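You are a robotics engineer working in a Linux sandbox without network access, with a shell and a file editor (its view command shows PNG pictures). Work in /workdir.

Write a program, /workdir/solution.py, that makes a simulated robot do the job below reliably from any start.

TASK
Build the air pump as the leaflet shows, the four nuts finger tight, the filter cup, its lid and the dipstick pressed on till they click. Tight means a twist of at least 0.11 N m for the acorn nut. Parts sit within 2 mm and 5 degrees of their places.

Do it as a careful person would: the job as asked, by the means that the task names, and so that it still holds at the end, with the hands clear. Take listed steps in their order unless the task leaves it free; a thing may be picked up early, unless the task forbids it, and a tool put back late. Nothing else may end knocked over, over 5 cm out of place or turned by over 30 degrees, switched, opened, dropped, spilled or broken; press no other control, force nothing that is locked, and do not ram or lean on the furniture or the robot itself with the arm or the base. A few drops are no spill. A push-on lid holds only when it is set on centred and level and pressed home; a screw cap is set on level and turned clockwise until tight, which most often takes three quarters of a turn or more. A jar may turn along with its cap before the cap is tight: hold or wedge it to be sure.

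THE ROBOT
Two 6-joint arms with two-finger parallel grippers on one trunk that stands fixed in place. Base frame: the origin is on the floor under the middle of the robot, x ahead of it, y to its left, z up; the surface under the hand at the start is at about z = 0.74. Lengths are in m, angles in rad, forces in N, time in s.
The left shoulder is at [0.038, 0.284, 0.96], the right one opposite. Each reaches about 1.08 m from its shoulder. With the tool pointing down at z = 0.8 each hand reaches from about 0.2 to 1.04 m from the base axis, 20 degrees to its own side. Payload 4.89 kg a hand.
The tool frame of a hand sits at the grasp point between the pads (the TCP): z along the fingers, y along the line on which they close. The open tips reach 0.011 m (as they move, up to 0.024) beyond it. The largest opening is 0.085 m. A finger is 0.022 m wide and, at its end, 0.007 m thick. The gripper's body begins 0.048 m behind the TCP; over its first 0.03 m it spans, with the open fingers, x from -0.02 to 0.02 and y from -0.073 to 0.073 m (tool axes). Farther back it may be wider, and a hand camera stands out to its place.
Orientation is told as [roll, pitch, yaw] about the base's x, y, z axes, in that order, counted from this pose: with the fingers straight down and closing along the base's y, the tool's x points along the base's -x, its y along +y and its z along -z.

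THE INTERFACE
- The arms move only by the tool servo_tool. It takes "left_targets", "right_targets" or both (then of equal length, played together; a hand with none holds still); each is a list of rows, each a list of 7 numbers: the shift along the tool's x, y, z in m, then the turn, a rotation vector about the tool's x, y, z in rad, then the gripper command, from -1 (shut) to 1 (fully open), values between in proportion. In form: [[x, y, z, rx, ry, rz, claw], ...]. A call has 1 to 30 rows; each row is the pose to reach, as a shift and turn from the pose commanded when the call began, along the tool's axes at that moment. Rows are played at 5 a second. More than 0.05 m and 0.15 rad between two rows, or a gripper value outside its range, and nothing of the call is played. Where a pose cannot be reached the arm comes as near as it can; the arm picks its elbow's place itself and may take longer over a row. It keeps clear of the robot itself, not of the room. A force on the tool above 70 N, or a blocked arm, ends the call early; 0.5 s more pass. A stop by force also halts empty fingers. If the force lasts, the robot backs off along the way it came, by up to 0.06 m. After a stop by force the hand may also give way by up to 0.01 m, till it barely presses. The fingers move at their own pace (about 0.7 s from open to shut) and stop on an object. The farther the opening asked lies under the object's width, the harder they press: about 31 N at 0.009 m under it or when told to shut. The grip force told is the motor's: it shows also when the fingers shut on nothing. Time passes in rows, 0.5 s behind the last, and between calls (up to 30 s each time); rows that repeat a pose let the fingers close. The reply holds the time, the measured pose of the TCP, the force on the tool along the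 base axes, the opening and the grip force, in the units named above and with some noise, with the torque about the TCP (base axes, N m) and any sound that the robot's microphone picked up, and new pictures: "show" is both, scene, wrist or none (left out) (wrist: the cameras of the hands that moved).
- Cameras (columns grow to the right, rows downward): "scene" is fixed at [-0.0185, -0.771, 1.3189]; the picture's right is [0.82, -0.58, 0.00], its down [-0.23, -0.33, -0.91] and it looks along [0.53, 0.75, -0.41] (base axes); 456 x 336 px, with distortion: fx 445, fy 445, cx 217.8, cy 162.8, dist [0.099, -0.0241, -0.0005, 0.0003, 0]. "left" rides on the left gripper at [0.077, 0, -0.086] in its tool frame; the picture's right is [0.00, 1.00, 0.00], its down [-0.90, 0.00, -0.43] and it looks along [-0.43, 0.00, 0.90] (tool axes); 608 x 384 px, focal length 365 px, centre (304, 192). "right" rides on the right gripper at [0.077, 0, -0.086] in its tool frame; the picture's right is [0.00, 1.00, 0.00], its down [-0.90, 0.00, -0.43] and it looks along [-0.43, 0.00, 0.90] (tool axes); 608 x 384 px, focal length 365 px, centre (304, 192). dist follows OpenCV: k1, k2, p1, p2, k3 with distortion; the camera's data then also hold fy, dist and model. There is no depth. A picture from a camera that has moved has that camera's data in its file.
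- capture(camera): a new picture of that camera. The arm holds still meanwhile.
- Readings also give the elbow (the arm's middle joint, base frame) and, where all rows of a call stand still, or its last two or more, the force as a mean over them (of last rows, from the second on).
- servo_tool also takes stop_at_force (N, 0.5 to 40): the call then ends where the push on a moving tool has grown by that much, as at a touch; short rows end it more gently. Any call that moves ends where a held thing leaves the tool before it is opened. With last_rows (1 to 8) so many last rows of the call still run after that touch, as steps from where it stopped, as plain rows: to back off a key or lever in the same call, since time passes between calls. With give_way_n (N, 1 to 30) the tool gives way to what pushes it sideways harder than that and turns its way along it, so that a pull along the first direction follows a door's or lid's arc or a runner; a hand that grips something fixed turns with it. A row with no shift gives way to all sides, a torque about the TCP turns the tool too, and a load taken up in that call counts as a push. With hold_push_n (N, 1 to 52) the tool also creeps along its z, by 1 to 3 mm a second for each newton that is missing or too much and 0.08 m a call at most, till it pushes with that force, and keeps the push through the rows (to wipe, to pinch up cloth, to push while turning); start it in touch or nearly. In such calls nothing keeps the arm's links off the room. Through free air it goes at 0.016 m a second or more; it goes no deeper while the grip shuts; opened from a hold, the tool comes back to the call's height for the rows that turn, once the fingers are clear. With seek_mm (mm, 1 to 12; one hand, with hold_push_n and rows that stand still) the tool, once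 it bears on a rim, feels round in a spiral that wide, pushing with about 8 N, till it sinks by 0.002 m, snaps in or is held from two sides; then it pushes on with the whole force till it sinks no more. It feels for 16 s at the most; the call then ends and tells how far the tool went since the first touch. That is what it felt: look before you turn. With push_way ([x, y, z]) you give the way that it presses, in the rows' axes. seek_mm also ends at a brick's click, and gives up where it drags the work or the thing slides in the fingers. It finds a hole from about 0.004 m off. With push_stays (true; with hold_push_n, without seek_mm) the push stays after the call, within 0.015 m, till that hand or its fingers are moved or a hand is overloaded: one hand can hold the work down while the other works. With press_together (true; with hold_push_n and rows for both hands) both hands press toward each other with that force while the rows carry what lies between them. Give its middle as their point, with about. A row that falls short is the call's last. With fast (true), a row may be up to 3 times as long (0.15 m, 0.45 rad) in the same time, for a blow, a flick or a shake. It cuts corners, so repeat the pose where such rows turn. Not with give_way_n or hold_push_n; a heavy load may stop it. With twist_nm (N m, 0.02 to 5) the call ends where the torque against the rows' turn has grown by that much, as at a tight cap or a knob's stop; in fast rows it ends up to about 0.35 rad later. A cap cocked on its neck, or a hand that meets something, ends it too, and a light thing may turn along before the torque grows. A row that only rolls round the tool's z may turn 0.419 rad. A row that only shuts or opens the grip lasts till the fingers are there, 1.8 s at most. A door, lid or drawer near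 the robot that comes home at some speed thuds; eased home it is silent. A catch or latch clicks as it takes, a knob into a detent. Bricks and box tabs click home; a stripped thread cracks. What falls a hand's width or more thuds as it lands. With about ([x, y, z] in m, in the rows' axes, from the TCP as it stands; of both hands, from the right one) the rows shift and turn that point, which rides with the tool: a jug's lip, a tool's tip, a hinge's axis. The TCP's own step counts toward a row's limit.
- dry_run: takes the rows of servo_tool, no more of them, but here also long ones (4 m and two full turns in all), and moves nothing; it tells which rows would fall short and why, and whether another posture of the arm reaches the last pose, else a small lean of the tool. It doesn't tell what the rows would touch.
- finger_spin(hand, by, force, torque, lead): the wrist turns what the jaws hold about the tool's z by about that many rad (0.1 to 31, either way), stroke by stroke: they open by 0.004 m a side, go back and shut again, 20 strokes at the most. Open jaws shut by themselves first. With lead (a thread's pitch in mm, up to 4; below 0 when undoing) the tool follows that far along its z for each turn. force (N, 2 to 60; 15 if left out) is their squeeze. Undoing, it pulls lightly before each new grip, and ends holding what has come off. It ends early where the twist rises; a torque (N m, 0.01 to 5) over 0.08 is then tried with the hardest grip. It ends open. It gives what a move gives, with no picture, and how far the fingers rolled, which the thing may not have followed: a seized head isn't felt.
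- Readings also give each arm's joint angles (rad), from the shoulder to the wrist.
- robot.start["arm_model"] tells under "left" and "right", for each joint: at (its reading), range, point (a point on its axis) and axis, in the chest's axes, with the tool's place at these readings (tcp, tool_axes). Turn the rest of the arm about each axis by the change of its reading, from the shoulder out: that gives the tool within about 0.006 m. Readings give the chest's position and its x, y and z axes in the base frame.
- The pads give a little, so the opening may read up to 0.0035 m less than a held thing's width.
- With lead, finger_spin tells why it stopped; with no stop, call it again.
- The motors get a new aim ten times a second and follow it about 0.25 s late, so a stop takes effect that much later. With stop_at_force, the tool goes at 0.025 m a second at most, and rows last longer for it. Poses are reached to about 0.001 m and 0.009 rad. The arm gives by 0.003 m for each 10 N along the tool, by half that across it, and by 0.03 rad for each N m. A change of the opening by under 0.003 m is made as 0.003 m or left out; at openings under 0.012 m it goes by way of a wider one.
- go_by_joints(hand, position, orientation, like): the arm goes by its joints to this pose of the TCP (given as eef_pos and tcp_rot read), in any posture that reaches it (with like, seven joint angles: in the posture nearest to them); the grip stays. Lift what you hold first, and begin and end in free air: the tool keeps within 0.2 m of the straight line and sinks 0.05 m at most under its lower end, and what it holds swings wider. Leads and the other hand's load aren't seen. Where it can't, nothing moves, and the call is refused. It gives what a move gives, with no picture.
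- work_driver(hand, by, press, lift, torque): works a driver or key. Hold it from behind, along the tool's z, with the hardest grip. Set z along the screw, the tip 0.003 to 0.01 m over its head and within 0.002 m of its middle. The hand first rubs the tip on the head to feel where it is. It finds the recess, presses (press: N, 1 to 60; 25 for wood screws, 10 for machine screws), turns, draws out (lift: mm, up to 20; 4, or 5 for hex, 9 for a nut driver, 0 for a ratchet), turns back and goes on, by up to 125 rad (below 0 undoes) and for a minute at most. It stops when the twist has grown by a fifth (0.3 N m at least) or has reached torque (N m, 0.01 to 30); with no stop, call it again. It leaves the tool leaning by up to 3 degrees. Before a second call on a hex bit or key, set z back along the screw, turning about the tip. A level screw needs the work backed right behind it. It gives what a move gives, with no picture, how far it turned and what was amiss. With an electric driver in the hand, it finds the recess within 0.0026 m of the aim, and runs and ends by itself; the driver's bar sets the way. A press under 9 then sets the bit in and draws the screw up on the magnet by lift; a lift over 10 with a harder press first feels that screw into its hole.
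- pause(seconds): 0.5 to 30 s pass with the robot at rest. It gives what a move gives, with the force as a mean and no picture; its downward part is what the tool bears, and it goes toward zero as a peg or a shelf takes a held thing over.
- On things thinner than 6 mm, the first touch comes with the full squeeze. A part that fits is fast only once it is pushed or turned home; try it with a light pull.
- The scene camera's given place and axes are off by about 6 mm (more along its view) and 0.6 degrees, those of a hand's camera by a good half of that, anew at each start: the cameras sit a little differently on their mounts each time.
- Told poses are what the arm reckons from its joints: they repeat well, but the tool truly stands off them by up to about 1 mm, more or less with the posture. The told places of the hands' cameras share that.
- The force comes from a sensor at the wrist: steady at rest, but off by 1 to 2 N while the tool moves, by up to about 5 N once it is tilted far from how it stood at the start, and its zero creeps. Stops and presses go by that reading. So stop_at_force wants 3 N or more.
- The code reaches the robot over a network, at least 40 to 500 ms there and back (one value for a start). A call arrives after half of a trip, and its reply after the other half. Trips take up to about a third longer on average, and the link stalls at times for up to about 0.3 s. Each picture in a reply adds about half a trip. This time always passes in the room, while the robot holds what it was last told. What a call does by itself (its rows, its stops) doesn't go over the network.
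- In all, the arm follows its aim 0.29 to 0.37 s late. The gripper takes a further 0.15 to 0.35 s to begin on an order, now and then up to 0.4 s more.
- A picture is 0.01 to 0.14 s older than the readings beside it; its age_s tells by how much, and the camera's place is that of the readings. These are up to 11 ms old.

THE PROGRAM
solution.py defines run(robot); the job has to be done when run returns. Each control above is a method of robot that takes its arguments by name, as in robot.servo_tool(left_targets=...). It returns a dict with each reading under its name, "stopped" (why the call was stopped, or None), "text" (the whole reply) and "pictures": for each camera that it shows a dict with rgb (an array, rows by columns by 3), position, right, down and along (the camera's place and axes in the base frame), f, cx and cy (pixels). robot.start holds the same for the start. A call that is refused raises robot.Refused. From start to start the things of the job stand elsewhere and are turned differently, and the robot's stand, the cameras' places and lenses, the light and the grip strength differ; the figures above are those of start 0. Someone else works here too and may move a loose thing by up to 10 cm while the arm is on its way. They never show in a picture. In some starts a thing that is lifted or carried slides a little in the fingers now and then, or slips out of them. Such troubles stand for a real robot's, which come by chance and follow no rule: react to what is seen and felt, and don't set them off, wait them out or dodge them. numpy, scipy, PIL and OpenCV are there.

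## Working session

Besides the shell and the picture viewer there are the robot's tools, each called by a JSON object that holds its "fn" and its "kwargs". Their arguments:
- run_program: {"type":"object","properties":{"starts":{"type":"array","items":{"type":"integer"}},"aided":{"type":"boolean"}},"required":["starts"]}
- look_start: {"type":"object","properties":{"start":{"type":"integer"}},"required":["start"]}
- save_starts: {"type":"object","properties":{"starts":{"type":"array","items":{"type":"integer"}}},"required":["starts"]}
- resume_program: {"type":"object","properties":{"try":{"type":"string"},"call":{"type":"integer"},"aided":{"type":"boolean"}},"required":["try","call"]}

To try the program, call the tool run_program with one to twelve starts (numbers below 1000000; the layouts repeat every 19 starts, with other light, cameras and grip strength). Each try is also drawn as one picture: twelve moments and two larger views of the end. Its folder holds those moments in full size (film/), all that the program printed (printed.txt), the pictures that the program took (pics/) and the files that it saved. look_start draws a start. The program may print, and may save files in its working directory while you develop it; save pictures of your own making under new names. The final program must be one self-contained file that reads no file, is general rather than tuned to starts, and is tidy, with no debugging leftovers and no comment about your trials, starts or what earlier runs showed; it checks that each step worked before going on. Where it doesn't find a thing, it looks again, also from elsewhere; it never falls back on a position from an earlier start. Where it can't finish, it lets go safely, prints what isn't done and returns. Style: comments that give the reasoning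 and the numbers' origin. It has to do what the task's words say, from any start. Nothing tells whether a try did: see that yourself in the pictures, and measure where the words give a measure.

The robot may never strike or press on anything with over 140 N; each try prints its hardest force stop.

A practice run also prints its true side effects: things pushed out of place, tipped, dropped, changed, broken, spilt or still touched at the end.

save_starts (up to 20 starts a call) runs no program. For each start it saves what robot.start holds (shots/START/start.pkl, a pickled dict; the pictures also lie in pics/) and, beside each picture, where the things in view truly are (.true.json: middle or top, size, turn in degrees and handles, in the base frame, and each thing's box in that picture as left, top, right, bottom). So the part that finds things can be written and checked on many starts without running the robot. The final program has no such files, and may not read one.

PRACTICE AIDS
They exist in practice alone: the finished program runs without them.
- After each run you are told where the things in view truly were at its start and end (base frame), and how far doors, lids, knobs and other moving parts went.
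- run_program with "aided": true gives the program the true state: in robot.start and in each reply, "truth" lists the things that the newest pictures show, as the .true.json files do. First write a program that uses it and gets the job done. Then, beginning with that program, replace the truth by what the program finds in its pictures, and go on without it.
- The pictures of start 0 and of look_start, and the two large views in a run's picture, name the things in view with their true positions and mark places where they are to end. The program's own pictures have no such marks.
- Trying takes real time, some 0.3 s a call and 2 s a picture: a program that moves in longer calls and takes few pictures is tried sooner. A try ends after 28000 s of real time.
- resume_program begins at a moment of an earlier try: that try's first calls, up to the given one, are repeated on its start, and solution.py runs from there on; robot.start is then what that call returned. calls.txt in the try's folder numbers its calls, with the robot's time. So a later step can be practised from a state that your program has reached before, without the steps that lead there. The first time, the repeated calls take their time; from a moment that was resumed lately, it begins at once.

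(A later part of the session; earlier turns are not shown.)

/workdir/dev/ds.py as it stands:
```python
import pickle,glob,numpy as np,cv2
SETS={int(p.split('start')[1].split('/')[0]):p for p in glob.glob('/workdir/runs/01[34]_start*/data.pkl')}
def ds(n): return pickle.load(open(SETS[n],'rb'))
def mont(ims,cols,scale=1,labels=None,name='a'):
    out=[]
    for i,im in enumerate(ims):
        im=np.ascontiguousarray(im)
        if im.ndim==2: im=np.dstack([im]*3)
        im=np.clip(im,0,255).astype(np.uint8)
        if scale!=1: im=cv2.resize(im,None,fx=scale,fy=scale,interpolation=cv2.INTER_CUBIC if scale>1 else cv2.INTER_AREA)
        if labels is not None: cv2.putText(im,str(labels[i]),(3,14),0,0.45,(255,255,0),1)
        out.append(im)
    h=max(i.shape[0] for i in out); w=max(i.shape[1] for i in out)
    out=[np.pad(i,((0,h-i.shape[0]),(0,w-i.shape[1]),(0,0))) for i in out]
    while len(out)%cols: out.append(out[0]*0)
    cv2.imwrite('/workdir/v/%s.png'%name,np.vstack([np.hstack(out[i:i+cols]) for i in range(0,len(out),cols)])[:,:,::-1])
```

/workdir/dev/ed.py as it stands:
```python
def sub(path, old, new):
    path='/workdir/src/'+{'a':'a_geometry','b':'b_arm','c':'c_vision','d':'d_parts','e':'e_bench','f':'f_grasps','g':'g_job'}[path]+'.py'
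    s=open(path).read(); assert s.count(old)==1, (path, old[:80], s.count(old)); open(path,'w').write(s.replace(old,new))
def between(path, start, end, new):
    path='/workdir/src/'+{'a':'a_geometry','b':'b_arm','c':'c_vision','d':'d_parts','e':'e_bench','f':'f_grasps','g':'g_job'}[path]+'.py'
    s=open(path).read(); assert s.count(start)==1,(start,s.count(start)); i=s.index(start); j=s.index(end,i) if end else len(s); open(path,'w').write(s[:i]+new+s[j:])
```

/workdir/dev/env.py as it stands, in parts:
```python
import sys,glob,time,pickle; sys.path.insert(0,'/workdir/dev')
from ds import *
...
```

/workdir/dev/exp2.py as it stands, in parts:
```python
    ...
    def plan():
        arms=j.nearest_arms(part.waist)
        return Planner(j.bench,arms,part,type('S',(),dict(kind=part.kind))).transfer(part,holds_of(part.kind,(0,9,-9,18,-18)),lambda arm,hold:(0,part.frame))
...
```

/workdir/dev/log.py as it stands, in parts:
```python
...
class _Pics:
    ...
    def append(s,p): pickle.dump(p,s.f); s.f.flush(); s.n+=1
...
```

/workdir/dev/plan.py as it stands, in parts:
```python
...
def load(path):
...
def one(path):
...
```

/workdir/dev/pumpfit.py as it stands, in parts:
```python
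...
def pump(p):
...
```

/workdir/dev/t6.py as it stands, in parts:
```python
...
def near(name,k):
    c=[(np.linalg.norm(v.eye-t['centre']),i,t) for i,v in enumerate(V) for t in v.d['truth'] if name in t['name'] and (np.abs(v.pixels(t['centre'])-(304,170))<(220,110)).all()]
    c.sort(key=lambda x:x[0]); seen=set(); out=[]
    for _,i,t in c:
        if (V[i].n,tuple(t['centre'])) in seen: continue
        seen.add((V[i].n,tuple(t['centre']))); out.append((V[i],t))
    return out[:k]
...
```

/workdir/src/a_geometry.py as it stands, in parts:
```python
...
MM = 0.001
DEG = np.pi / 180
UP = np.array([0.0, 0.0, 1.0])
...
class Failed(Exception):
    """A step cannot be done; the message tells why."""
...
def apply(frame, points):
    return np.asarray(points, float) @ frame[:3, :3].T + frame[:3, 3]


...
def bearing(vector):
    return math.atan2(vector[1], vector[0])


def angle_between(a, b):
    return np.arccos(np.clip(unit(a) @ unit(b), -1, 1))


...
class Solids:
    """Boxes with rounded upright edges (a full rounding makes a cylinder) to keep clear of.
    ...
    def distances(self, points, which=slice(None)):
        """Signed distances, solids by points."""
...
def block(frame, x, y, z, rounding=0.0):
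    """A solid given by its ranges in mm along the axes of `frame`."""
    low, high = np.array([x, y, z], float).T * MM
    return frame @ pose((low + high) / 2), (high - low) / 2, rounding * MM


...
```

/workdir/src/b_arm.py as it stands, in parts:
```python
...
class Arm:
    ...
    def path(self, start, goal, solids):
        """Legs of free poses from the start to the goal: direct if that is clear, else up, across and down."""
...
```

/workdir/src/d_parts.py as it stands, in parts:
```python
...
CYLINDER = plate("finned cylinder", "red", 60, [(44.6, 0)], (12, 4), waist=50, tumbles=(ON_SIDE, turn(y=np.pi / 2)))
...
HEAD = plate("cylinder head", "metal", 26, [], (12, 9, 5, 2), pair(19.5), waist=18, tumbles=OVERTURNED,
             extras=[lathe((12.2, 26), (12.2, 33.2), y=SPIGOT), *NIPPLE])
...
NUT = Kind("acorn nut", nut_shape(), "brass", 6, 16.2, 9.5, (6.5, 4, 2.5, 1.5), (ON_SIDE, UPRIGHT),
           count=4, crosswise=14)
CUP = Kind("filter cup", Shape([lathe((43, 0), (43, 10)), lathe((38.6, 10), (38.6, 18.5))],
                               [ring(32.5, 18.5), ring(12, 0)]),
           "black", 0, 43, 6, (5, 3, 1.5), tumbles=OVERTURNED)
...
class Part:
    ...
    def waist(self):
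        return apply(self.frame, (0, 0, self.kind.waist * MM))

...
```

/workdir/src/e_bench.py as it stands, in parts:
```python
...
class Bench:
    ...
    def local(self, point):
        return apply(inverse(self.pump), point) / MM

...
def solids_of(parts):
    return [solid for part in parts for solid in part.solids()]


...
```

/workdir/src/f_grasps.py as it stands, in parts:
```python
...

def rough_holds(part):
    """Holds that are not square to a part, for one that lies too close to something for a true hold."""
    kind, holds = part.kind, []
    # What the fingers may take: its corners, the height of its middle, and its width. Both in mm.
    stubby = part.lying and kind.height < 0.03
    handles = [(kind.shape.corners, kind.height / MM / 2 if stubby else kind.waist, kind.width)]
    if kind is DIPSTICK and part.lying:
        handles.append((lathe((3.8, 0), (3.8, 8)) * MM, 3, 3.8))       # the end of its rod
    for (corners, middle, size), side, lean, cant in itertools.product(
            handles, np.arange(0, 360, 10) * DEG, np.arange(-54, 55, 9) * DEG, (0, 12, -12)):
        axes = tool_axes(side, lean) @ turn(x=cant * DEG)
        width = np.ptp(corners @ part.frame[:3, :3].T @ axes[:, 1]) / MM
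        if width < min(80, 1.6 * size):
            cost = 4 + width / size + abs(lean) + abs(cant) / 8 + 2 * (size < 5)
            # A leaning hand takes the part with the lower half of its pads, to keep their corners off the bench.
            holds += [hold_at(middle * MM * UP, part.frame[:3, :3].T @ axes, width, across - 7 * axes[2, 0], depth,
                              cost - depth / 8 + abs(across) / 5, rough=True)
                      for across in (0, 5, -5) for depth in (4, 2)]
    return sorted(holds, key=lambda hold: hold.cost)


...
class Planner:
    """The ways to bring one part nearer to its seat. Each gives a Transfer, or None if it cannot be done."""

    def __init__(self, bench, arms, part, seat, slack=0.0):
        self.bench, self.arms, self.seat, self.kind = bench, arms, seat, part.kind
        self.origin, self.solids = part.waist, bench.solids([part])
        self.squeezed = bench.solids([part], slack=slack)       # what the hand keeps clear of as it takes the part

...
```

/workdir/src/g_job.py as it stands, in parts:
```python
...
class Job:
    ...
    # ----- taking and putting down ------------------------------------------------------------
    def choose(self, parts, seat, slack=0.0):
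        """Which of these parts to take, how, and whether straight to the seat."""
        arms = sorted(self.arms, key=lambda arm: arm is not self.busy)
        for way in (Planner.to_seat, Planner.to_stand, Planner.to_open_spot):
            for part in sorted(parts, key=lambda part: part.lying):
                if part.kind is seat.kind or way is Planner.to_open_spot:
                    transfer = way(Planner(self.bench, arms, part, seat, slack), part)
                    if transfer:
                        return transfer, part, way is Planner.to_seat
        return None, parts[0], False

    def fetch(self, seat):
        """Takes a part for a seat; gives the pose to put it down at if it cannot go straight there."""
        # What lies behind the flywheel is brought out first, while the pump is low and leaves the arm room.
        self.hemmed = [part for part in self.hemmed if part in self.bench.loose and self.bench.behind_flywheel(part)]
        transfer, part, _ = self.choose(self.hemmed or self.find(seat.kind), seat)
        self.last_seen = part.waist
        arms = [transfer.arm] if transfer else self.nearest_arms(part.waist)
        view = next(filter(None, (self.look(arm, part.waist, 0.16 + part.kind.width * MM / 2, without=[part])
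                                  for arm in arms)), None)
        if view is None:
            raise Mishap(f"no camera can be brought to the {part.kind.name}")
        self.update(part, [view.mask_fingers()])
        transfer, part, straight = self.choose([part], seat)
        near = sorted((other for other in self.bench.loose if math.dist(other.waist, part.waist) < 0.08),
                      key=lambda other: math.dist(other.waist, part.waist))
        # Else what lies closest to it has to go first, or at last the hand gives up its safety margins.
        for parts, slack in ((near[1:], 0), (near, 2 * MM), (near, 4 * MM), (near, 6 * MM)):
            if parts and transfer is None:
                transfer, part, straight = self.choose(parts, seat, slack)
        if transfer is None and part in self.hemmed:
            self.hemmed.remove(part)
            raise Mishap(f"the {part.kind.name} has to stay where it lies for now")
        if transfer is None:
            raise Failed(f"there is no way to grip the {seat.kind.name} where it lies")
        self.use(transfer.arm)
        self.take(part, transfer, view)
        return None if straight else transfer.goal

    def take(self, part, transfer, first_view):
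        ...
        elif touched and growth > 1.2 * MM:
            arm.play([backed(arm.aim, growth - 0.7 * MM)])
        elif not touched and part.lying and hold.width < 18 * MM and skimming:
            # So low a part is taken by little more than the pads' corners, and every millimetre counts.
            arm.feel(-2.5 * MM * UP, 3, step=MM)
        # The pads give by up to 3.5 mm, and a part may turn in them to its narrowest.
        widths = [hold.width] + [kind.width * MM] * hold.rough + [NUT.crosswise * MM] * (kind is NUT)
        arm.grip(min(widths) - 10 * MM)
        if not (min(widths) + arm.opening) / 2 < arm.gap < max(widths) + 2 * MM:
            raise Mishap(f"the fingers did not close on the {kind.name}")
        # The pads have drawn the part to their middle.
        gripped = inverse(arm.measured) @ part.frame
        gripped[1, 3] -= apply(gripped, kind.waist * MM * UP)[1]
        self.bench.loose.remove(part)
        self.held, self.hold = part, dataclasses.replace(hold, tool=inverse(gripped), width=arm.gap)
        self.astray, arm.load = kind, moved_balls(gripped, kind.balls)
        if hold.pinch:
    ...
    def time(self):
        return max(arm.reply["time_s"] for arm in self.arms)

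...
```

```bash
cd /workdir && ls runs/034_start332/pics | sed -n 72,84p; cat dev/plan.py; grep -h "choose.*rough" runs/03[34]_*/log.txt runs/029_*/log.txt | cut -c1-150 | wc -l; for f in runs/03[34]_*/log.txt runs/029_*/log.txt; do grep -A8 "choose.*rough" $f | grep -A1 "grip ask" | cut -c1-140 | sed "s|^|$(basename $(dirname $f)) |"; done
```

```text
133_right.png
135_right.json
135_right.png
143_right.json
143_right.png
151_right.json
151_right.png
153_right.json
153_right.png
155_right.json
155_right.png
163_right.json
163_right.png
"""kinematic dry run of the whole job on a saved bench"""
from env import *
import types
def load(path):
    D=pickle.load(open(path,'rb')); robot=types.SimpleNamespace(start=D['start'],Refused=KeyError)
    j=Job(robot); j.bench=Bench(D['pump']); j.bench.fittings=D['fittings']; K={k.name:k for k in KINDS}
    j.bench.board,j.bench.strip=(shifted(f[0],-4.5*MM*UP) for f in D['fittings'][:2])
    j.bench.loose=[Part(K[n],f,s) for n,f,s in D['loose']]
    for a,d in zip(j.arms,D['arms']): a.mount,a.aim,a.opening=d['mount'],d['aim'],d['opening']
    for a in j.arms: a.aim=pose((0.35,0.7*a.side,1.12),tool_axes(np.pi))
    if j.bench.fittings[1][1][0]<.0245: j.bench.fittings[:2]=[(f,h+(.0015,.0015,0),r) for f,h,r in j.bench.fittings[:2]]
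    j.hemmed=list(filter(j.bench.behind_flywheel,j.bench.loose))
    j.busy=[a for a in j.arms if a.name==D['busy']][0]; return j
J=[None]; TIME=[0]
def play(self,poses,**o):
    self.aim=poses[-1]; TIME[0]+=.2*len(poses)+.9
    assert all(self.joints(p) is not None for p in poses), 'unreachable'
    return False
Arm.play=play; Arm.measured=property(lambda s:getattr(s,'aim',np.eye(4))); Arm.gap=property(lambda s:getattr(s,'fake',.085))
def grip(s,o): s.fake=o+.01 if o<s.opening else o; s.opening=min(o,OPEN)
Arm.grip=grip; Arm.force=lambda s:np.zeros(3)
Arm.picture=lambda s:types.SimpleNamespace(mask_fingers=lambda:None,eye=(s.aim@s.mount)[:3,3])
Job.update=lambda *a:None; Job.look_in_hand=lambda s:None
def seen_on(s,part,seat):
    assert s.glance(apply(seat.frame,seat.kind.height*UP),0.17,tilt=30,without=[part]); return True
Job.seen_on=seen_on
def lower(s,seat,goal): s.busy.play([goal@s.hold.tool]); s.busy.clicks+=1; return True
Job.lower=lower
def screw_on(s,way): s.tight=True; s.held=s.busy.load=None; s.busy.opening=.022; s.busy.move(shifted(s.busy.aim,.025*UP)); return True
Job.screw_on=screw_on
def feel(s,shift,f,**k): s.play([shifted(s.aim,shift*(0.55 if abs(shift[2]+.02)<1e-9 else 1))]); return False
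Arm.feel=feel; Arm.press=lambda s,f,**k:None
_c=Job.choose; N=[0]
def choose(s,parts,seat,*a):
    t0=time.time(); r=t,p,st=_c(s,parts,seat,*a); N[0]+=1
    tl=lambda f:'side%4.0f lean%3.0f'%(bearing(f[:3,0])/DEG,angle_between(f[:3,2],-UP)/DEG)
    if not t: print('  NONE',p.kind.name,s.bench.local(p.waist).round())
    elif (N[0]%2==0 or a) and (VERBOSE or t.cost>(5.6 if st else 8) or p.kind is not seat.kind): print('  %-15s %s %-5s %s cost %.1f open %2.0f %s pick %s %s place %s %s %.1fs'%(p.kind.name,'seat ' if st else 'bench',t.arm.name,'rough'*t.hold.rough+'pinch'*t.hold.pinch,t.cost,t.opening/MM,'ov%.0f'%(depth_of(p.kind,t.hold)/MM),s.bench.local(p.waist).round(),tl(p.frame@t.hold.tool),'+%.0f'%((t.goal[2,3]-seat.frame[2,3])/MM) if st else s.bench.local(t.goal[:3,3]).round(),tl(t.goal@t.hold.tool),time.time()-t0),flush=True)
    return r
Job.choose=choose
def find(s,kind):
    p=[p for p in s.bench.loose if p.kind is kind]
    if not p: raise Failed('missing '+kind.name)
    return p
Job.find=find
_tr=Arm.travel
def travel(s,goal,solids):
    try: _tr(s,goal,solids)
    except Mishap:
        hand=gripper_balls(s.opening)+([] if s.load is None else [s.load]); print('  NOWAY',s.name,s.aim[:3,3],goal[:3,3],s.joints(s.aim),s.joints(goal))
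        if VERBOSE:
            for t in (s.aim,goal): print('   ',[round(solids.clearance(moved_balls(t,g))/MM,1) for g in hand],s.clearance(t,[],solids)/MM,'up',[round(s.clearance(shifted(t,h*UP),hand,solids)/MM,1) for h in (0,.01,.02,.04,.08,.13,.2,.3)],'back',[round(s.clearance(backed(t,h),hand,solids)/MM,1) for h in (.01,.02,.04,.08,.13,.2,.3)])
        raise
Arm.travel=travel
_br=Job.bring
def bring(s,goal):
    rows=[]; arm=s.busy; p0=Arm.play; a0=arm.aim
    def pl(a,poses,**o): rows.extend(poses); return p0(a,poses,**o)
    Arm.play=pl; t0=time.time()
    try: _br(s,goal)
    finally: Arm.play=p0
    z=np.array([s.bench.local(apply(r@inverse(s.hold.tool),s.held.kind.shape.corners))[:,2].min() for r in rows]); HIGH.append((len(z),(z>90).sum()))
    if VERBOSE: print('      bring %d rows, %d high, z'%(len(z),(z>90).sum()),z.round().astype(int).tolist()[::2],'%.1fs'%(time.time()-t0))
Job.bring=bring; HIGH=[]
VERBOSE='-v' in sys.argv
def one(path):
    import io,contextlib
    out=io.StringIO()
    with contextlib.redirect_stdout(out):
        j=load('/workdir/runs/%s/bench.pkl'%path); t=time.time(); print(path,j.bench.pump[:2,3]); TIME[0]=N[0]=0
        try: j.build(); j.withdraw()
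        except Failed as e: print('  FAILED',e)
        print('  cpu %.0f sim %.0f transfers %d rows/high %s'%(time.time()-t,TIME[0],N[0]//2,np.sum(HIGH,0))); HIGH.clear()
if __name__=='__main__':
    from multiprocessing import Pool
    paths=[a for a in sys.argv[1:] if a!='-v']
    if paths==['all']: paths=list({int(p.split('start')[1].split('/')[0])%19:p.split('/')[3] for p in sorted(glob.glob('/workdir/runs/029*/bench.pkl')+glob.glob('/workdir/runs/033*/bench.pkl'))}.values())
    with Pool(2) as p:
        for o in p.imap(one,paths): print(o,end='',flush=True)
57
033_start304  1404.0 grip ask 4.0 gap 22.3 force 41 
033_start304  1409.4 settle left [0.1 0.  0.1] 
033_start304 --
033_start304  1413.0 grip ask 29.3 gap 28.8 force 0 
033_start304  1414.1 put_down [-140.    -5.5    7. ] yaw180 tilt90.0 
033_start305   963.0 grip ask 4.0 gap 19.9 force 42 
033_start305   977.4 settle left [-0.7 -0.  -0.7] 
033_start305 --
033_start305   981.0 grip ask 26.9 gap 26.9 force 0 
033_start305   982.1 put_down [-146.7  -38.3    7. ] yaw-135 tilt90.0 
033_start305 --
033_start305  1237.8 grip ask 4.0 gap 19.9 force 42 
033_start305  1250.3 settle left [-0.2 -0.   0.3] 
033_start305 --
033_start305  1253.9 grip ask 26.9 gap 26.9 force 0 
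033_start305  1255.0 put_down [-146.7  -68.3    7. ] yaw-135 tilt90.0 
033_start306  1294.0 grip ask 4.0 gap 22.4 force 37 
033_start306  1296.0 note left stopped=stopped in row 2 (left hand): the held thing left the tool; the commanded pose is now the measured one heard=None 
033_start306 --
033_start306  1298.4 grip ask 10.4 gap 10.4 force 0 
033_start311  1193.7 grip ask 4.0 gap 20.0 force 38 
033_start311  1206.1 settle left [ 0.3  0.  -0.3] 
033_start311 --
033_start311  1210.4 grip ask 27.0 gap 26.7 force 0 
033_start311  1211.8 put_down [ -50.  -140.5    7. ] yaw180 tilt90.0 
033_start316  1472.9 grip ask 4.0 gap 22.1 force 30 
033_start316  1483.7 settle left [-0.4 -0.2  0.1] 
033_start316 --
033_start316  1487.4 grip ask 29.1 gap 29.6 force 0 
033_start316  1488.5 put_down [-140.    35.5    7. ] yaw-0 tilt90.0 
033_start316 --
033_start316  1840.8 grip ask -5.7 gap 4.1 force 25 
033_start316  1854.8 settle left [ 0.5 -0.4  0.3] 
033_start316 --
033_start316  1858.7 grip ask 11.1 gap 10.9 force 0 
033_start319  1388.8 grip ask 4.0 gap 19.5 force 26 
033_start319  1399.1 settle left [ 0.5  0.1 -0.5] 
033_start319 --
033_start319  1402.7 grip ask 26.5 gap 26.0 force 0 
033_start319  1403.7 put_down [ -43.3 -156.7    7. ] yaw45 tilt90.0 
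034_start326  1432.5 grip ask 4.0 gap 19.9 force 35 
034_start326  1443.8 settle left [-0.2  0.1 -0.5] 
034_start326 --
034_start326  1447.5 grip ask 26.9 gap 27.2 force 0 
034_start326  1448.6 put_down [ -73.3 -156.7    7. ] yaw45 tilt90.0 
034_start329  1498.0 grip ask 4.0 gap 20.1 force 31 
034_start329  1510.6 settle left [-0.3 -0.3  0.3] 
034_start329 --
034_start329  1515.0 grip ask 27.1 gap 27.3 force 0 
034_start329  1516.4 put_down [-140.    50.5    7. ] yaw0 tilt90.0 
034_start331   154.9 grip ask 4.0 gap 19.5 force 41 
034_start331   170.1 settle left [-0.4 -0.   0.2] 
034_start331 --
034_start331   173.3 grip ask 26.5 gap 26.7 force 0 
034_start331   174.2 put_down [-146.7   51.7    7. ] yaw-135 tilt90.0 
034_start331 --
034_start331  1129.4 grip ask 4.0 gap 22.5 force 41 
034_start331  1140.0 settle left [ 0.3 -0.2 -0. ] 
034_start331 --
034_start331  1143.3 grip ask 29.5 gap 29.7 force 0 
034_start331  1144.2 put_down [ -43.3 -186.7    7. ] yaw45 tilt90.0 
034_start332   985.1 grip ask 4.0 gap 22.0 force 34 
034_start332   986.5 note left stopped=stopped in row 1 (left hand): the held thing left the tool; the commanded pose is now the measured one heard=None 
034_start332 --
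034_start332   989.6 grip ask 9.0 gap 8.0 force 0 
034_start332   991.1 recover ok 
034_start334   901.2 grip ask 4.0 gap 22.4 force 33 
034_start334   907.2 settle left [-0.3 -0.2 -0.2] 
034_start334 --
034_start334   910.7 grip ask 29.4 gap 29.3 force 0 
034_start334   911.7 put_down [ -50.  -279.5    7. ] yaw0 tilt90.0 
034_start335   202.7 grip ask 20.0 gap 30.7 force 30 
034_start335   211.5 settle left [-0.1  0.1  0.4] 
034_start335 --
034_start335   215.5 grip ask 37.7 gap 37.5 force 0 
034_start335   216.6 put_down [ -65. -195.    0.] yaw90 tilt0.0 
034_start335 --
034_start335   244.8 grip ask -4.7 gap 4.0 force 29 
034_start335   254.8 settle left [-0.4 -0.1  0.6] 
034_start335 --
034_start335   258.5 grip ask 11.0 gap 10.7 force 0 
034_start335 --
034_start335 --
034_start335  1590.7 grip ask 4.0 gap 14.7 force 29 
034_start335  1601.2 settle left [ 0.5 -0.1  0.3] 
034_start335 --
034_start335  1604.7 grip ask 21.7 gap 21.3 force 0 
034_start335  1605.8 put_down [-140.    35.5    7. ] yaw0 tilt90.0 
034_start341  1172.0 grip ask 4.0 gap 22.4 force 38 
034_start341  1184.0 settle left [-0.3 -0.2  0.5] 
034_start341 --
034_start341  1187.7 grip ask 29.4 gap 30.0 force 0 
034_start341  1188.8 put_down [-146.7  -38.3    7. ] yaw-135 tilt90.0 
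029_start193  1547.6 grip ask 39.6 gap 39.5 force 0 
029_start193  1548.8 recover ok 
029_start193 --
029_start193  1572.0 grip ask 38.5 gap 38.4 force 0 
029_start193  1573.2 recover ok 
029_start193 --
029_start193  1616.4 grip ask 4.0 gap 19.9 force 30 
029_start193  1625.6 settle left [ 0.1 -0.2  0.7] 
029_start193 --
029_start193  1628.9 grip ask 26.9 gap 27.2 force 0 
029_start193  1629.9 put_down [ -73.3 -156.7    7. ] yaw45 tilt90.0 
029_start196  1610.5 grip ask 4.0 gap 21.7 force 26 
029_start196  1613.4 note right stopped=stopped in row 5 (right hand): the held thing left the tool; the commanded pose is now the measured one heard=Non
029_start196 --
029_start196  1616.2 grip ask 10.7 gap 10.9 force 0 
029_start196 --
029_start196 --
029_start196  1664.1 grip ask 4.0 gap 22.3 force 26 
029_start196  1674.5 settle left [ 0.6  0.3 -0.7] 
029_start196 --
029_start196  1678.0 grip ask 29.3 gap 29.5 force 0 
029_start196  1679.2 put_down [-140.    35.5    7. ] yaw-0 tilt90.0 
029_start198  1003.4 grip ask 4.0 gap 22.4 force 28 
029_start198  1007.8 note right stopped=stopped in row 12 (right hand): the held thing left the tool; the commanded pose is now the measured one heard=th
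029_start198 --
029_start198  1010.7 grip ask 9.6 gap 9.6 force 0 
029_start198 --
029_start198 --
029_start198  1057.3 grip ask 4.0 gap 22.1 force 28 
029_start198  1067.8 settle left [ 0.3 -0.2 -0. ] 
029_start198 --
029_start198  1072.1 grip ask 29.1 gap 28.9 force 0 
029_start198  1073.2 put_down [100.   80.5   7. ] yaw-0 tilt90.0 
029_start201  3188.7 grip ask 58.4 gap 58.3 force 0 
029_start201  3190.1 recover ok 
029_start201 --
029_start201  3205.5 grip ask 64.3 gap 64.4 force 0 
029_start201  3207.0 recover ok 
029_start201 --
029_start201  4247.2 grip ask 89.2 gap 83.2 force 0 
029_start201  4248.5 recover ok 
029_start202  1164.8 grip ask 40.0 gap 40.0 force 0 
029_start202  1166.1 recover ok 
029_start202 --
029_start202  1799.6 grip ask 20.0 gap 31.1 force 39 
029_start202  1817.7 settle left [0.1 0.2 0.4] 
029_start202 --
029_start202  1821.3 grip ask 38.1 gap 37.7 force 0 
029_start202  1822.4 put_down [ -65. -150.    0.] yaw90 tilt0.0 
029_start202 --
029_start202  1943.8 grip ask -6.2 gap 0.0 force 33 
029_start202  1945.1 ease F[0.6 0.7 0.6] at [84.9 54.7 22.9] 
029_start202  1946.7 grip ask 6.0 gap 5.9 force 0 
029_start202  1948.0 recover ok 
029_start208  1344.7 grip ask 4.0 gap 20.0 force 31 
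029_start208  1359.0 settle left [-0.2  0.4  0.2] 
029_start208 --
029_start208  1363.5 grip ask 27.0 gap 26.8 force 0 
029_start208  1364.7 put_down [-146.7  -38.3    7. ] yaw-135 tilt90.0 
```

```bash
cd /workdir && cat > /tmp/e1.py <<'EOF'
import sys; sys.path.insert(0,'/workdir/dev')
from ed import *
sub('f','''def rough_holds(part):
    """Holds that are not square to a part, for one that lies too close to something for a true hold."""
    kind, holds = part.kind, []
''','''def rough_holds(part, skewed):
    """Further holds, such as end to end, for a part that lies too close to something for a true one.

    The `skewed` ones bear on two points only, and the part may shoot out of them.
    """
    kind, holds = part.kind, []
    square = (part.lying or kind.turns) and not skewed
    sides = bearing(part.frame[:3, 2 if part.lying else 0]) + np.arange(0, 360, 90 if square else 10) * DEG
''')
sub('f','''            handles, np.arange(0, 360, 10) * DEG, np.arange(-54, 55, 9) * DEG, (0, 12, -12)):''',
'''            handles, sides, np.arange(-54, 55, 9) * DEG, (0, 12, -12)):''')
sub('f','''    def __init__(self, bench, arms, part, seat, slack=0.0):
        self.bench, self.arms, self.seat, self.kind = bench, arms, seat, part.kind
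''','''    def __init__(self, bench, arms, part, seat, slack=0.0, skewed=False):
        self.bench, self.arms, self.seat, self.kind, self.skewed = bench, arms, seat, part.kind, skewed
''')
sub('f','rough_holds(part)\n','rough_holds(part, self.skewed)\n')
sub('g','def choose(self, parts, seat, slack=0.0):','def choose(self, parts, seat, slack=0.0, skewed=False):')
sub('g','Planner(self.bench, arms, part, seat, slack)','Planner(self.bench, arms, part, seat, slack, skewed)')
sub('g','''        # Else what lies closest to it has to go first, or at last the hand gives up its safety margins.
        for parts, slack in ((near[1:], 0), (near, 2 * MM), (near, 4 * MM), (near, 6 * MM)):
            if parts and transfer is None:
                transfer, part, straight = self.choose(parts, seat, slack)
''','''        # Else what lies closest has to go first, or the hand gives up mm of its safety margins, or takes it askew.
        for parts, slack, skewed in ((near[1:], 0, False), (near, 2, False), *((near, mm, True) for mm in (0, 2, 4, 6))):
            if parts and transfer is None:
                transfer, part, straight = self.choose(parts, seat, slack * MM, skewed)
''')
sub('g','''        if not (min(widths) + arm.opening) / 2 < arm.gap < max(widths) + 2 * MM:''',
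'''        if not max(min(widths) / 2, min(widths) - 4 * MM) < arm.gap < max(widths) + 2 * MM:''')
EOF
python3 /tmp/e1.py && cat dev/env.py | head -20 && cat > dev/t70.py <<'EOF'
"""dry run of the nuts only, printing every pass"""
import plan
from plan import *
_i=Job.install
def install(s,seat):
    if seat.kind is NUT or s.hemmed: return _i(s,seat)
    p=[p for p in s.bench.loose if p.kind is seat.kind][0]
    if seat.kind is CUP: raise Failed('done')
    s.bench.loose.remove(p); s.bench.built.append(Part(seat.kind,seat.frame)); return seat.frame
Job.install=install
_c2=plan._c
def choose(s,parts,seat,*a):
    t0=time.time(); r=t,p,st=_c2(s,parts,seat,*a)
    if not t: print('  none',p.kind.name,s.bench.local(p.waist).round(),a,'%.0fs'%(time.time()-t0))
    elif t.hold.rough or a:
        tool=p.frame@t.hold.tool
        print('  %s %s %s rough=%s width %.1f open %.0f skew %.0f lean %.0f cant %.0f cost %.1f %s %.0fs'%(p.kind.name,s.bench.local(p.waist).round(),t.arm.name,t.hold.rough,t.hold.width/MM,t.opening/MM,np.arccos(abs(t.hold.tool[2,1]))/DEG,angle_between(tool[:3,2],-UP)/DEG,np.arcsin(tool[2,1])/DEG,t.cost,a,time.time()-t0))
    return r
Job.choose=choose
if __name__=='__main__':
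    from multiprocessing import Pool
    with Pool(2) as p:
        for o in p.imap(one,sys.argv[1:]): print(o,end='',flush=True)
EOF
cd dev && time OMP_NUM_THREADS=1 python3 t70.py 034_start332 033_start304 033_start306 034_start331 034_start334 034_start341 2>&1 | cut -c1-170
```

```text
import sys,glob,time,pickle; sys.path.insert(0,'/workdir/dev')
from ds import *
for _p in sorted(glob.glob('/workdir/src/*.py')): exec(compile(open(_p).read(),_p,'exec'))
np.set_printoptions(precision=2,suppress=True,linewidth=160)
def overlay(view,items,scale=3,box=None,raw=None):
    im=np.clip(view.rgb if raw is None else raw,0,255).astype(np.uint8)
    px=[view.pixels(s.edges(view,f,2.5)[0]) for s,f in items]
    if box is None:
        a=np.vstack(px); lo=np.maximum(a.min(0)-10,0).astype(int); hi=np.minimum(a.max(0)+10,(608,384)).astype(int)
    elif box=='all': lo,hi=np.array([0,0]),np.array([608,384])
    else:
        c=np.vstack(px).mean(0); lo=np.clip(c-box/2,0,(608-box,384-box)).astype(int); hi=lo+box
    im=cv2.resize(im[lo[1]:hi[1],lo[0]:hi[0]],None,fx=scale,fy=scale,interpolation=cv2.INTER_CUBIC)
    for p in px:
        for u,v in (p-lo+0.5)*scale-0.5: cv2.circle(im,(int(round(u*8)),int(round(v*8))),8,(255,0,255),-1,cv2.LINE_AA,3)
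    return im
def score(shape,sights,sig=1.0):
    a=b=0
    for v,f in sights:
        _,_,off,dis=v.match(shape,f,max(sig,1.0),3.0); a+=(dis*np.exp(-.5*(off/sig)**2)).sum(); b+=len(off)
/workdir/dev/t70.py:17: RuntimeWarning: invalid value encountered in arccos
  print('  %s %s %s rough=%s width %.1f open %.0f skew %.0f lean %.0f cant %.0f cost %.1f %s %.0fs'%(p.kind.name,s.bench.local(p.waist).round(),t.arm.name,t.hold.rough,t.
/workdir/dev/t70.py:17: RuntimeWarning: invalid value encountered in arccos
  print('  %s %s %s rough=%s width %.1f open %.0f skew %.0f lean %.0f cant %.0f cost %.1f %s %.0fs'%(p.kind.name,s.bench.local(p.waist).round(),t.arm.name,t.hold.rough,t.
034_start332 [ 0.44 -0.07]
  acorn nut [74. 60.  7.] left rough=True width 19.9 open 32 skew nan lean 27 cant 0 cost 8.7 () 11s
  acorn nut [74. 60.  7.] left rough=True width 19.9 open 32 skew nan lean 27 cant 0 cost 8.1 () 10s
  FAILED done
  cpu 58 sim 272 transfers 0 rows/high [71 42]
033_start304 [0.54 0.08]
  acorn nut [-80. -35.   7.] right rough=True width 19.9 open 32 skew nan lean 27 cant -0 cost 8.3 () 6s
  acorn nut [-80. -35.   7.] right rough=True width 19.9 open 32 skew nan lean 27 cant -0 cost 8.3 () 4s
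  FAILED done
  cpu 49 sim 267 transfers 0 rows/high [69 38]
033_start306 [0.49 0.03]
  acorn nut [-51.  83.   7.] left rough=True width 19.9 open 32 skew 0 lean 18 cant 0 cost 7.3 () 4s
  acorn nut [-51.  83.   7.] left rough=True width 19.9 open 32 skew 0 lean 18 cant 0 cost 6.7 () 4s
  FAILED done
  cpu 20 sim 213 transfers 0 rows/high [67 38]
034_start331 [0.54 0.08]
  acorn nut [  81. -122.    7.] right rough=True width 19.9 open 32 skew nan lean 18 cant 0 cost 8.8 () 5s
  acorn nut [  81. -122.    7.] right rough=True width 19.9 open 32 skew nan lean 18 cant 0 cost 8.8 () 5s
  FAILED done
  cpu 51 sim 256 transfers 0 rows/high [87 51]
034_start334 [ 0.44 -0.02]
  acorn nut [   5. -210.    7.] right rough=True width 19.9 open 26 skew nan lean 18 cant 0 cost 8.2 () 5s
  acorn nut [   5. -210.    7.] right rough=True width 19.9 open 26 skew nan lean 18 cant 0 cost 8.2 () 4s
  FAILED done
  cpu 55 sim 280 transfers 0 rows/high [81 45]
034_start341 [0.44 0.08]
  acorn nut [ 53. -82.   7.] right rough=True width 19.9 open 32 skew 0 lean 18 cant 0 cost 7.1 () 3s
  acorn nut [ 53. -82.   7.] right rough=True width 19.9 open 32 skew 0 lean 18 cant 0 cost 7.1 () 3s
  FAILED done
  cpu 40 sim 288 transfers 0 rows/high [89 38]
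real	2m29.012s
user	4m28.445s
sys	0m1.383s
```

```bash
cd /workdir && for s in 337 341; do echo == $s; grep -n -B14 -A14 "does not get down" runs/034_start$s/log.txt | cut -c1-190 | head -34; done; echo == 334;  grep -n -B8 -A4 "fell short" runs/034_start334/log.txt | cut -c1-190 | head -30
```

```text
== 337
431- 1808.3 feel True by 20.0 -> [-139.4  -45.9   27.4] F[ 1.2  1.8 -1. ] 
432- 1810.1 grip ask 23.0 gap 22.6 force 0 
433- 1811.1 put_down [-146.7  -38.3    7. ] yaw-135 tilt90.0 
434- 1811.1 choose right  straight=False cost 8.3 open 28 pick [-129.5  -55.5   24. ] side135 lean54 place [-156.7  -47.9   24.3] side-170 lean36 [1.2s]
435- 1815.3 update #120 [-146.5  -38.4    7. ] yaw-134 tilt90.0 score 0.78 truth - 
436- 1815.3 choose right  straight=False cost 8.3 open 28 pick [-129.1  -55.4   24. ] side136 lean54 place [-156.7  -47.9   24.3] side-170 lean36 
437- 1821.9 update #121 [-146.7  -38.7    7. ] yaw-134 tilt90.0 score 0.75 truth - 
438- 1824.3 settle left [-0.3  0.1  0.3] 
439- 1826.0 feel False by 15.2 -> [-128.4  -56.    23.4] F[-1.7  2.5 -1.7] 
440- 1827.2 feel True by 2.5 -> [-128.2  -55.5   22.9] F[-1.3  1.8 -1.5] 
441- 1828.9 grip ask 4.0 gap 16.0 force 44 
442- 1838.6 in_fingers #122 moved(tool) [-0.1 -0.1 -0. ] rot [-0.  -0.3 -0. ] support 0.59 (was 0.57) truth - 
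443- 1843.1 settle left [-0.2  0.1 -3.7] 
444- 1844.1 feel False by 20.0 -> [-155.8  -48.    42.6] F[2.3 2.  0.1] 
445: 1844.1   ! put_down Mishap the acorn nut does not get down to the bench
446- 1845.2 ease F[-0.1  0.1 -0. ] at [-155.8  -48.    42.6] 
447- 1855.1 in_fingers #123 moved(tool) [ 0.3 -0.   0. ] rot [-0.  -0.4  0. ] support 0.71 (was 0.68) truth - 
448- 1858.3 settle left [-0.1  0.4  0.8] 
449- 1860.3 feel True by 20.0 -> [-128.1  -56.4   23.2] F[-1.4  1.9 -1.3] 
450- 1862.2 grip ask 23.0 gap 22.6 force 0 
451- 1863.2 put_down [-146.7  -38.7    7. ] yaw-134 tilt90.0 
452- 1863.2 recover ok 
453- 1863.2 choose right  straight=False cost 8.4 open 28 pick [-129.3  -55.6   23.9] side136 lean54 place [-145.8   59.1   24.3] side-110 lean36 [1.1s]
454- 1870.8 update #124 [-146.5  -38.9    7. ] yaw-134 tilt90.0 score 0.75 truth - 
455- 1870.8 choose right  straight=False cost 8.4 open 28 pick [-129.   -55.8   24. ] side136 lean54 place [-145.8   59.1   24.3] side-110 lean36 [1.2s]
456- 1878.1 update #125 [-146.5  -38.8    7. ] yaw-134 tilt90.0 score 0.75 truth - 
457- 1882.3 settle left [-0.5  0.4  1. ] 
458- 1883.9 feel False by 15.2 -> [-129.5  -56.1   23.9] F[-1.4  1.7 -1.7] 
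459- 1885.4 feel True by 2.5 -> [-129.5  -56.1   22.8] F[-1.   2.  -1.1] 
== 341
390- 1714.3 feel True by 20.0 -> [-140.4   60.8   26.8] F[ 0.9 -0.2  0.8] 
391- 1715.8 grip ask 22.9 gap 23.2 force 0 
392- 1716.8 put_down [-146.7   53.3    7. ] yaw-45 tilt90.0 
393- 1716.8 choose left  straight=False cost 8.1 open 28 pick [-129.5   70.5   24. ] side-135 lean54 place [-156.7   57.1   24.3] side-170 lean36 
394- 1720.8 update #113 [-146.8   53.3    7. ] yaw-45 tilt90.0 score 0.85 truth - 
395- 1720.8 choose left  straight=False cost 8.1 open 28 pick [-129.6   70.4   24. ] side-135 lean54 place [-156.7   57.1   24.3] side-170 lean36 
396- 1731.3 update #114 [-146.7   53.     7.1] yaw-45 tilt90.0 score 0.81 truth - 
397- 1732.6 settle left [ 0.2 -0.2 -0.2] 
398- 1734.2 feel False by 15.2 -> [-129.8   70.6   24.2] F[ 1.8  0.6 -0.8] 
399- 1735.7 feel True by 2.5 -> [-129.6   70.6   22.6] F[ 1.6  0.4 -0.1] 
400- 1737.3 grip ask 4.0 gap 15.9 force 38 
401- 1746.2 in_fingers #115 moved(tool) [-0.1  0.  -0.1] rot [-0.  -0.4 -0. ] support 0.72 (was 0.70) truth - 
402- 1750.8 settle left [ 0.5 -0.1 -3. ] 
403- 1751.9 feel False by 20.0 -> [-156.    57.4   41.5] F[ 0.7 -0.8  2. ] 
404: 1751.9   ! put_down Mishap the acorn nut does not get down to the bench
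405- 1753.1 ease F[0.1 0.  0.2] at [-156.    57.4   41.5] 
406- 1761.8 in_fingers #116 moved(tool) [ 0.1  0.  -0. ] rot [-0.  -0.4  0. ] support 0.74 (was 0.73) truth - 
407- 1763.5 settle left [-0.2  0.2 -0.3] 
408- 1765.5 feel True by 20.0 -> [-129.1   70.2   22.8] F[ 1.9 -0.2  0.4] 
409- 1766.9 grip ask 22.9 gap 23.2 force 0 
410- 1767.9 put_down [-146.7   53.     7.1] yaw-45 tilt90.0 
411- 1767.9 recover ok 
412- 1767.9 choose left  straight=False cost 8.1 open 28 pick [-129.5   70.3   24. ] side-135 lean54 place [-150.9   47.    24.3] side-130 lean36 
413- 1773.3 update #117 [-147.2   52.3    7. ] yaw-45 tilt90.0 score 0.88 truth - 
414- 1773.3 choose left  straight=False cost 8.0 open 28 pick [-130.    69.5   24. ] side-135 lean54 place [-150.9   47.    24.3] side-130 lean36 [1.0s]
415- 1780.3 update #118 [-146.7   52.6    6.7] yaw-45 tilt90.0 score 0.84 truth - 
416- 1782.5 settle left [ 0.   0.2 -0.4] 
417- 1784.2 feel False by 15.2 -> [-129.3   69.2   23.2] F[ 1.8  0.7 -0.7] 
418- 1785.6 feel True by 2.5 -> [-129.1   69.3   22.7] F[ 1.8  0.7 -0.6] 
== 334
```

```bash
cd /workdir/dev && (OMP_NUM_THREADS=1 python3 plan.py 034_start335 033_start316 2>&1 | cut -c1-170 | head -50); OMP_NUM_THREADS=1 python3 -W ignore t70.py 034_start326 034_start327 034_start329 034_start337 034_start340 033_start305 033_start309 033_start311 033_start314 033_start317 033_start319 033_start320 2>&1 | grep -v "FAILED done" | cut -c1-150
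```

```text
034_start335 [0.79 0.23]
  NONE filter element [ 96. -40.  17.]
  NONE filter element [ 96. -40.  17.]
  NONE dipstick [ 88. -15.  10.]
  filter element  bench left  rough cost 8.7 open 46 ov11 pick [ 96. -40.  17.] side 180 lean 12 place [ -65. -195.    0.] side -90 lean 12 12.3s
  NONE dipstick [ 88. -15.  10.]
  NONE dipstick [ 88. -15.  10.]
  dipstick        bench left  rough cost 16.5 open 10 ov6 pick [ 88. -15.  10.] side -87 lean 54 place [-170.  235.   10.] side -90 lean 54 2.1s
  acorn nut       bench left  rough cost 8.5 open 28 ov10 pick [92. 72.  7.] side  24 lean 12 place [-140.   36.    7.] side  90 lean 12 4.1s
  dipstick        seat  right  cost 6.3 open 32 ov16 pick [-170.  180.   10.] side  90 lean 45 place +0 side 180 lean 45 0.3s
  cpu 133 sim 745 transfers 30 rows/high [416 227]
033_start316 [0.79 0.23]
  NONE filter element [ 96. -40.  17.]
  NONE filter element [ 96. -40.  17.]
  NONE dipstick [ 88. -16.  10.]
  filter element  bench left  rough cost 9.2 open 46 ov11 pick [ 96. -40.  17.] side-170 lean 12 place [ -65. -195.    0.] side -80 lean 12 8.9s
  NONE dipstick [ 88. -16.  10.]
  NONE dipstick [ 88. -16.  10.]
  NONE dipstick [ 88. -16.  10.]
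  NONE dipstick [ 88. -16.  10.]
  NONE dipstick [ 88. -16.  10.]
  dipstick        bench left  rough cost 14.6 open 11 ov5 pick [ 88. -16.  10.] side -97 lean 45 place [-170.  235.   10.] side-100 lean 45 3.4s
  acorn nut       bench left  rough cost 9.1 open 32 ov10 pick [92. 72.  7.] side 115 lean 36 place [-140.   36.    7.] side-180 lean 36 4.1s
  dipstick        seat  right  cost 5.7 open 32 ov16 pick [-170.  180.   10.] side  90 lean 45 place +0 side-180 lean 45 0.6s
  cpu 121 sim 755 transfers 32 rows/high [433 218]
034_start326 [0.59 0.03]
  acorn nut [  11. -274.    7.] right rough=True width 19.9 open 32 skew 0 lean 9 cant 0 cost 7.1 () 5s
  acorn nut [  11. -274.    7.] right rough=True width 19.9 open 32 skew 0 lean 9 cant 0 cost 7.1 () 5s
  cpu 44 sim 240 transfers 0 rows/high [76 39]
034_start327 [ 0.44 -0.02]
  cpu 51 sim 268 transfers 0 rows/high [86 53]
034_start329 [0.59 0.03]
  acorn nut [ 5. 79.  7.] right rough=True width 19.9 open 32 skew 0 lean 18 cant -0 cost 8.1 () 6s
  acorn nut [ 5. 79.  7.] right rough=True width 19.9 open 32 skew 0 lean 18 cant -0 cost 8.1 () 4s
  cpu 39 sim 230 transfers 0 rows/high [73 40]
034_start337 [ 0.44 -0.02]
  cpu 59 sim 275 transfers 0 rows/high [85 43]
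034_start340 [ 0.59 -0.02]
  cpu 51 sim 278 transfers 0 rows/high [73 38]
033_start305 [ 0.44 -0.02]
  acorn nut [ 92. -69.   7.] right rough=True width 19.9 open 32 skew 0 lean 9 cant -0 cost 6.6 () 9s
  acorn nut [ 92. -69.   7.] right rough=True width 19.9 open 32 skew 0 lean 9 cant -0 cost 6.6 () 8s
  acorn nut [   4. -124.    7.] right rough=True width 19.9 open 32 skew 0 lean 0 cant -0 cost 5.7 () 7s
  acorn nut [   4. -124.    7.] right rough=True width 19.9 open 32 skew 0 lean 0 cant -0 cost 5.7 () 6s
  cpu 72 sim 272 transfers 0 rows/high [69 40]
033_start309 [0.49 0.08]
  cpu 16 sim 205 transfers 0 rows/high [79 47]
033_start311 [0.69 0.03]
  acorn nut [  85. -183.    7.] right rough=True width 19.9 open 32 skew 0 lean 0 cant 0 cost 6.7 () 5s
  acorn nut [  85. -183.    7.] right rough=True width 19.9 open 32 skew 0 lean 0 cant 0 cost 6.7 () 5s
  cpu 46 sim 289 transfers 0 rows/high [87 59]
033_start314 [0.54 0.13]
  cpu 30 sim 297 transfers 0 rows/high [96 51]
033_start317 [ 0.59 -0.02]
  cpu 25 sim 198 transfers 0 rows/high [80 44]
033_start319 [0.49 0.03]
  acorn nut [41. 82.  7.] right rough=True width 19.9 open 32 skew nan lean 18 cant -0 cost 6.7 () 7s
  acorn nut [41. 82.  7.] right rough=True width 19.9 open 32 skew nan lean 18 cant -0 cost 6.7 () 7s
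  cpu 46 sim 234 transfers 0 rows/high [63 37]
033_start320 [0.49 0.03]
  cpu 20 sim 187 transfers 0 rows/high [78 41]
```

```bash
cd /workdir/dev && cat > t71.py <<'EOF'
"""where loose parts lie over all layouts, and how close to things"""
from plan import *
paths=list({int(p.split('start')[1].split('/')[0])%19:p.split('/')[3] for p in sorted(glob.glob('/workdir/runs/033*/bench.pkl')+glob.glob('/workdir/runs/034*/bench.pkl'))}.values())
def gaps(b,p):
    pts=apply(p.frame,p.kind.shape.corners); pts[:,2]=b.height+3*MM
    f=Solids(b.fixed[1:]+[block(b.pump,(50,66),(-55,55),(0,10))]).distances(pts).min()/MM
    g=Solids(b.fittings).distances(pts).min()/MM
    o=Solids(solids_of(q for q in b.loose if q is not p)).distances(pts).min()/MM
    return f,g,o
if __name__=='__main__':
    R={}
    for path in paths:
        j=load('/workdir/runs/%s/bench.pkl'%path); b=j.bench
        for p in b.loose:
            if p.kind.face is None or p.kind in (HEAD,CYLINDER): R.setdefault(p.kind.name,[]).append((*b.local(p.waist)[:2],*gaps(b,p),p.waist[0]/MM,np.hypot(*p.waist[:2])/MM,p.lying))
    for k,v in R.items():
        v=np.array(v,float); print('%-16s n%d x %4.0f..%4.0f y %4.0f..%4.0f  base x %4.0f..%4.0f r %4.0f..%4.0f lying %d'%(k,len(v),v[:,0].min(),v[:,0].max(),v[:,1].min(),v[:,1].max(),v[:,5].min(),v[:,5].max(),v[:,6].min(),v[:,6].max(),v[:,7].sum()),'pump',np.sort(v[:,2])[:4].round(),'fit',np.sort(v[:,3])[:4].round(),'other',np.sort(v[:,4])[:4].round())
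    print(sorted(tuple(load('/workdir/runs/%s/bench.pkl'%p).bench.pump[:2,3].round(2)) for p in paths))
EOF
OMP_NUM_THREADS=1 python3 t71.py | sed 's/np.float64//g'
```

```text
finned cylinder  n19 x -185..-100 y -135.. 296  base x  291.. 684 r  305.. 709 lying 0 pump [4. 6. 8. 9.] fit [15. 21. 27. 33.] other [14. 21. 22. 36.]
filter element   n19 x -100.. 102 y -472.. -40  base x  391.. 887 r  434.. 907 lying 0 pump [ 2.  3. 12. 15.] fit [ 9. 10. 11. 12.] other [ 2. 25. 31. 32.]
acorn nut        n76 x -202.. 126 y -431.. 152  base x  248.. 883 r  259.. 933 lying 74 pump [-0.  1.  2.  3.] fit [-1.  2.  2.  2.] other [19. 20. 22. 24.]
cylinder head    n19 x -175.. -38 y    7.. 436  base x  284.. 663 r  301.. 928 lying 0 pump [ 26. 116. 144. 178.] fit [ 8. 13. 13. 17.] other [29. 32. 33. 33.]
outlet valve     n19 x -199.. 102 y -345.. 121  base x  240.. 783 r  276.. 856 lying 0 pump [ 0.  5. 31. 32.] fit [ 8. 14. 18. 24.] other [31. 33. 34. 34.]
intake valve     n19 x -167.. 111 y -311.. 145  base x  272.. 701 r  307.. 716 lying 0 pump [ 2.  4.  6. 19.] fit [ 1. 11. 12. 15.] other [ 4. 22. 24. 25.]
dipstick         n19 x -203.. 119 y -424.. -15  base x  275.. 878 r  301.. 904 lying 19 pump [11. 33. 48. 61.] fit [ 5.  7. 14. 18.] other [ 2.  4. 12. 29.]
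filter cup       n19 x -165..  91 y -438.. 114  base x  297.. 680 r  324.. 705 lying 0 pump [ 0.  1. 12. 18.] fit [ 2.  8.  8. 15.] other [21. 27. 27. 29.]
filter lid       n19 x -212..  76 y -466.. -49  base x  295.. 716 r  337.. 839 lying 0 pump [ 3.  6. 16. 31.] fit [ 1. 10. 11. 11.] other [25. 31. 34. 36.]
[((0.44), (-0.07)), ((0.44), (-0.02)), ((0.44), (-0.02)), ((0.44), (-0.02)), ((0.44), (-0.02)), ((0.44), (0.08)), ((0.49), (0.03)), ((0.49), (0.03)), ((0.49), (0.03)), ((0.49), (0.08)), ((0.54), (0.08)), ((0.54), (0.08)), ((0.54), (0.13)), ((0.59), (-0.02)), ((0.59), (-0.02)), ((0.59), (0.03)), ((0.59), (0.03)), ((0.69), (0.03)), ((0.79), (0.23))]
```

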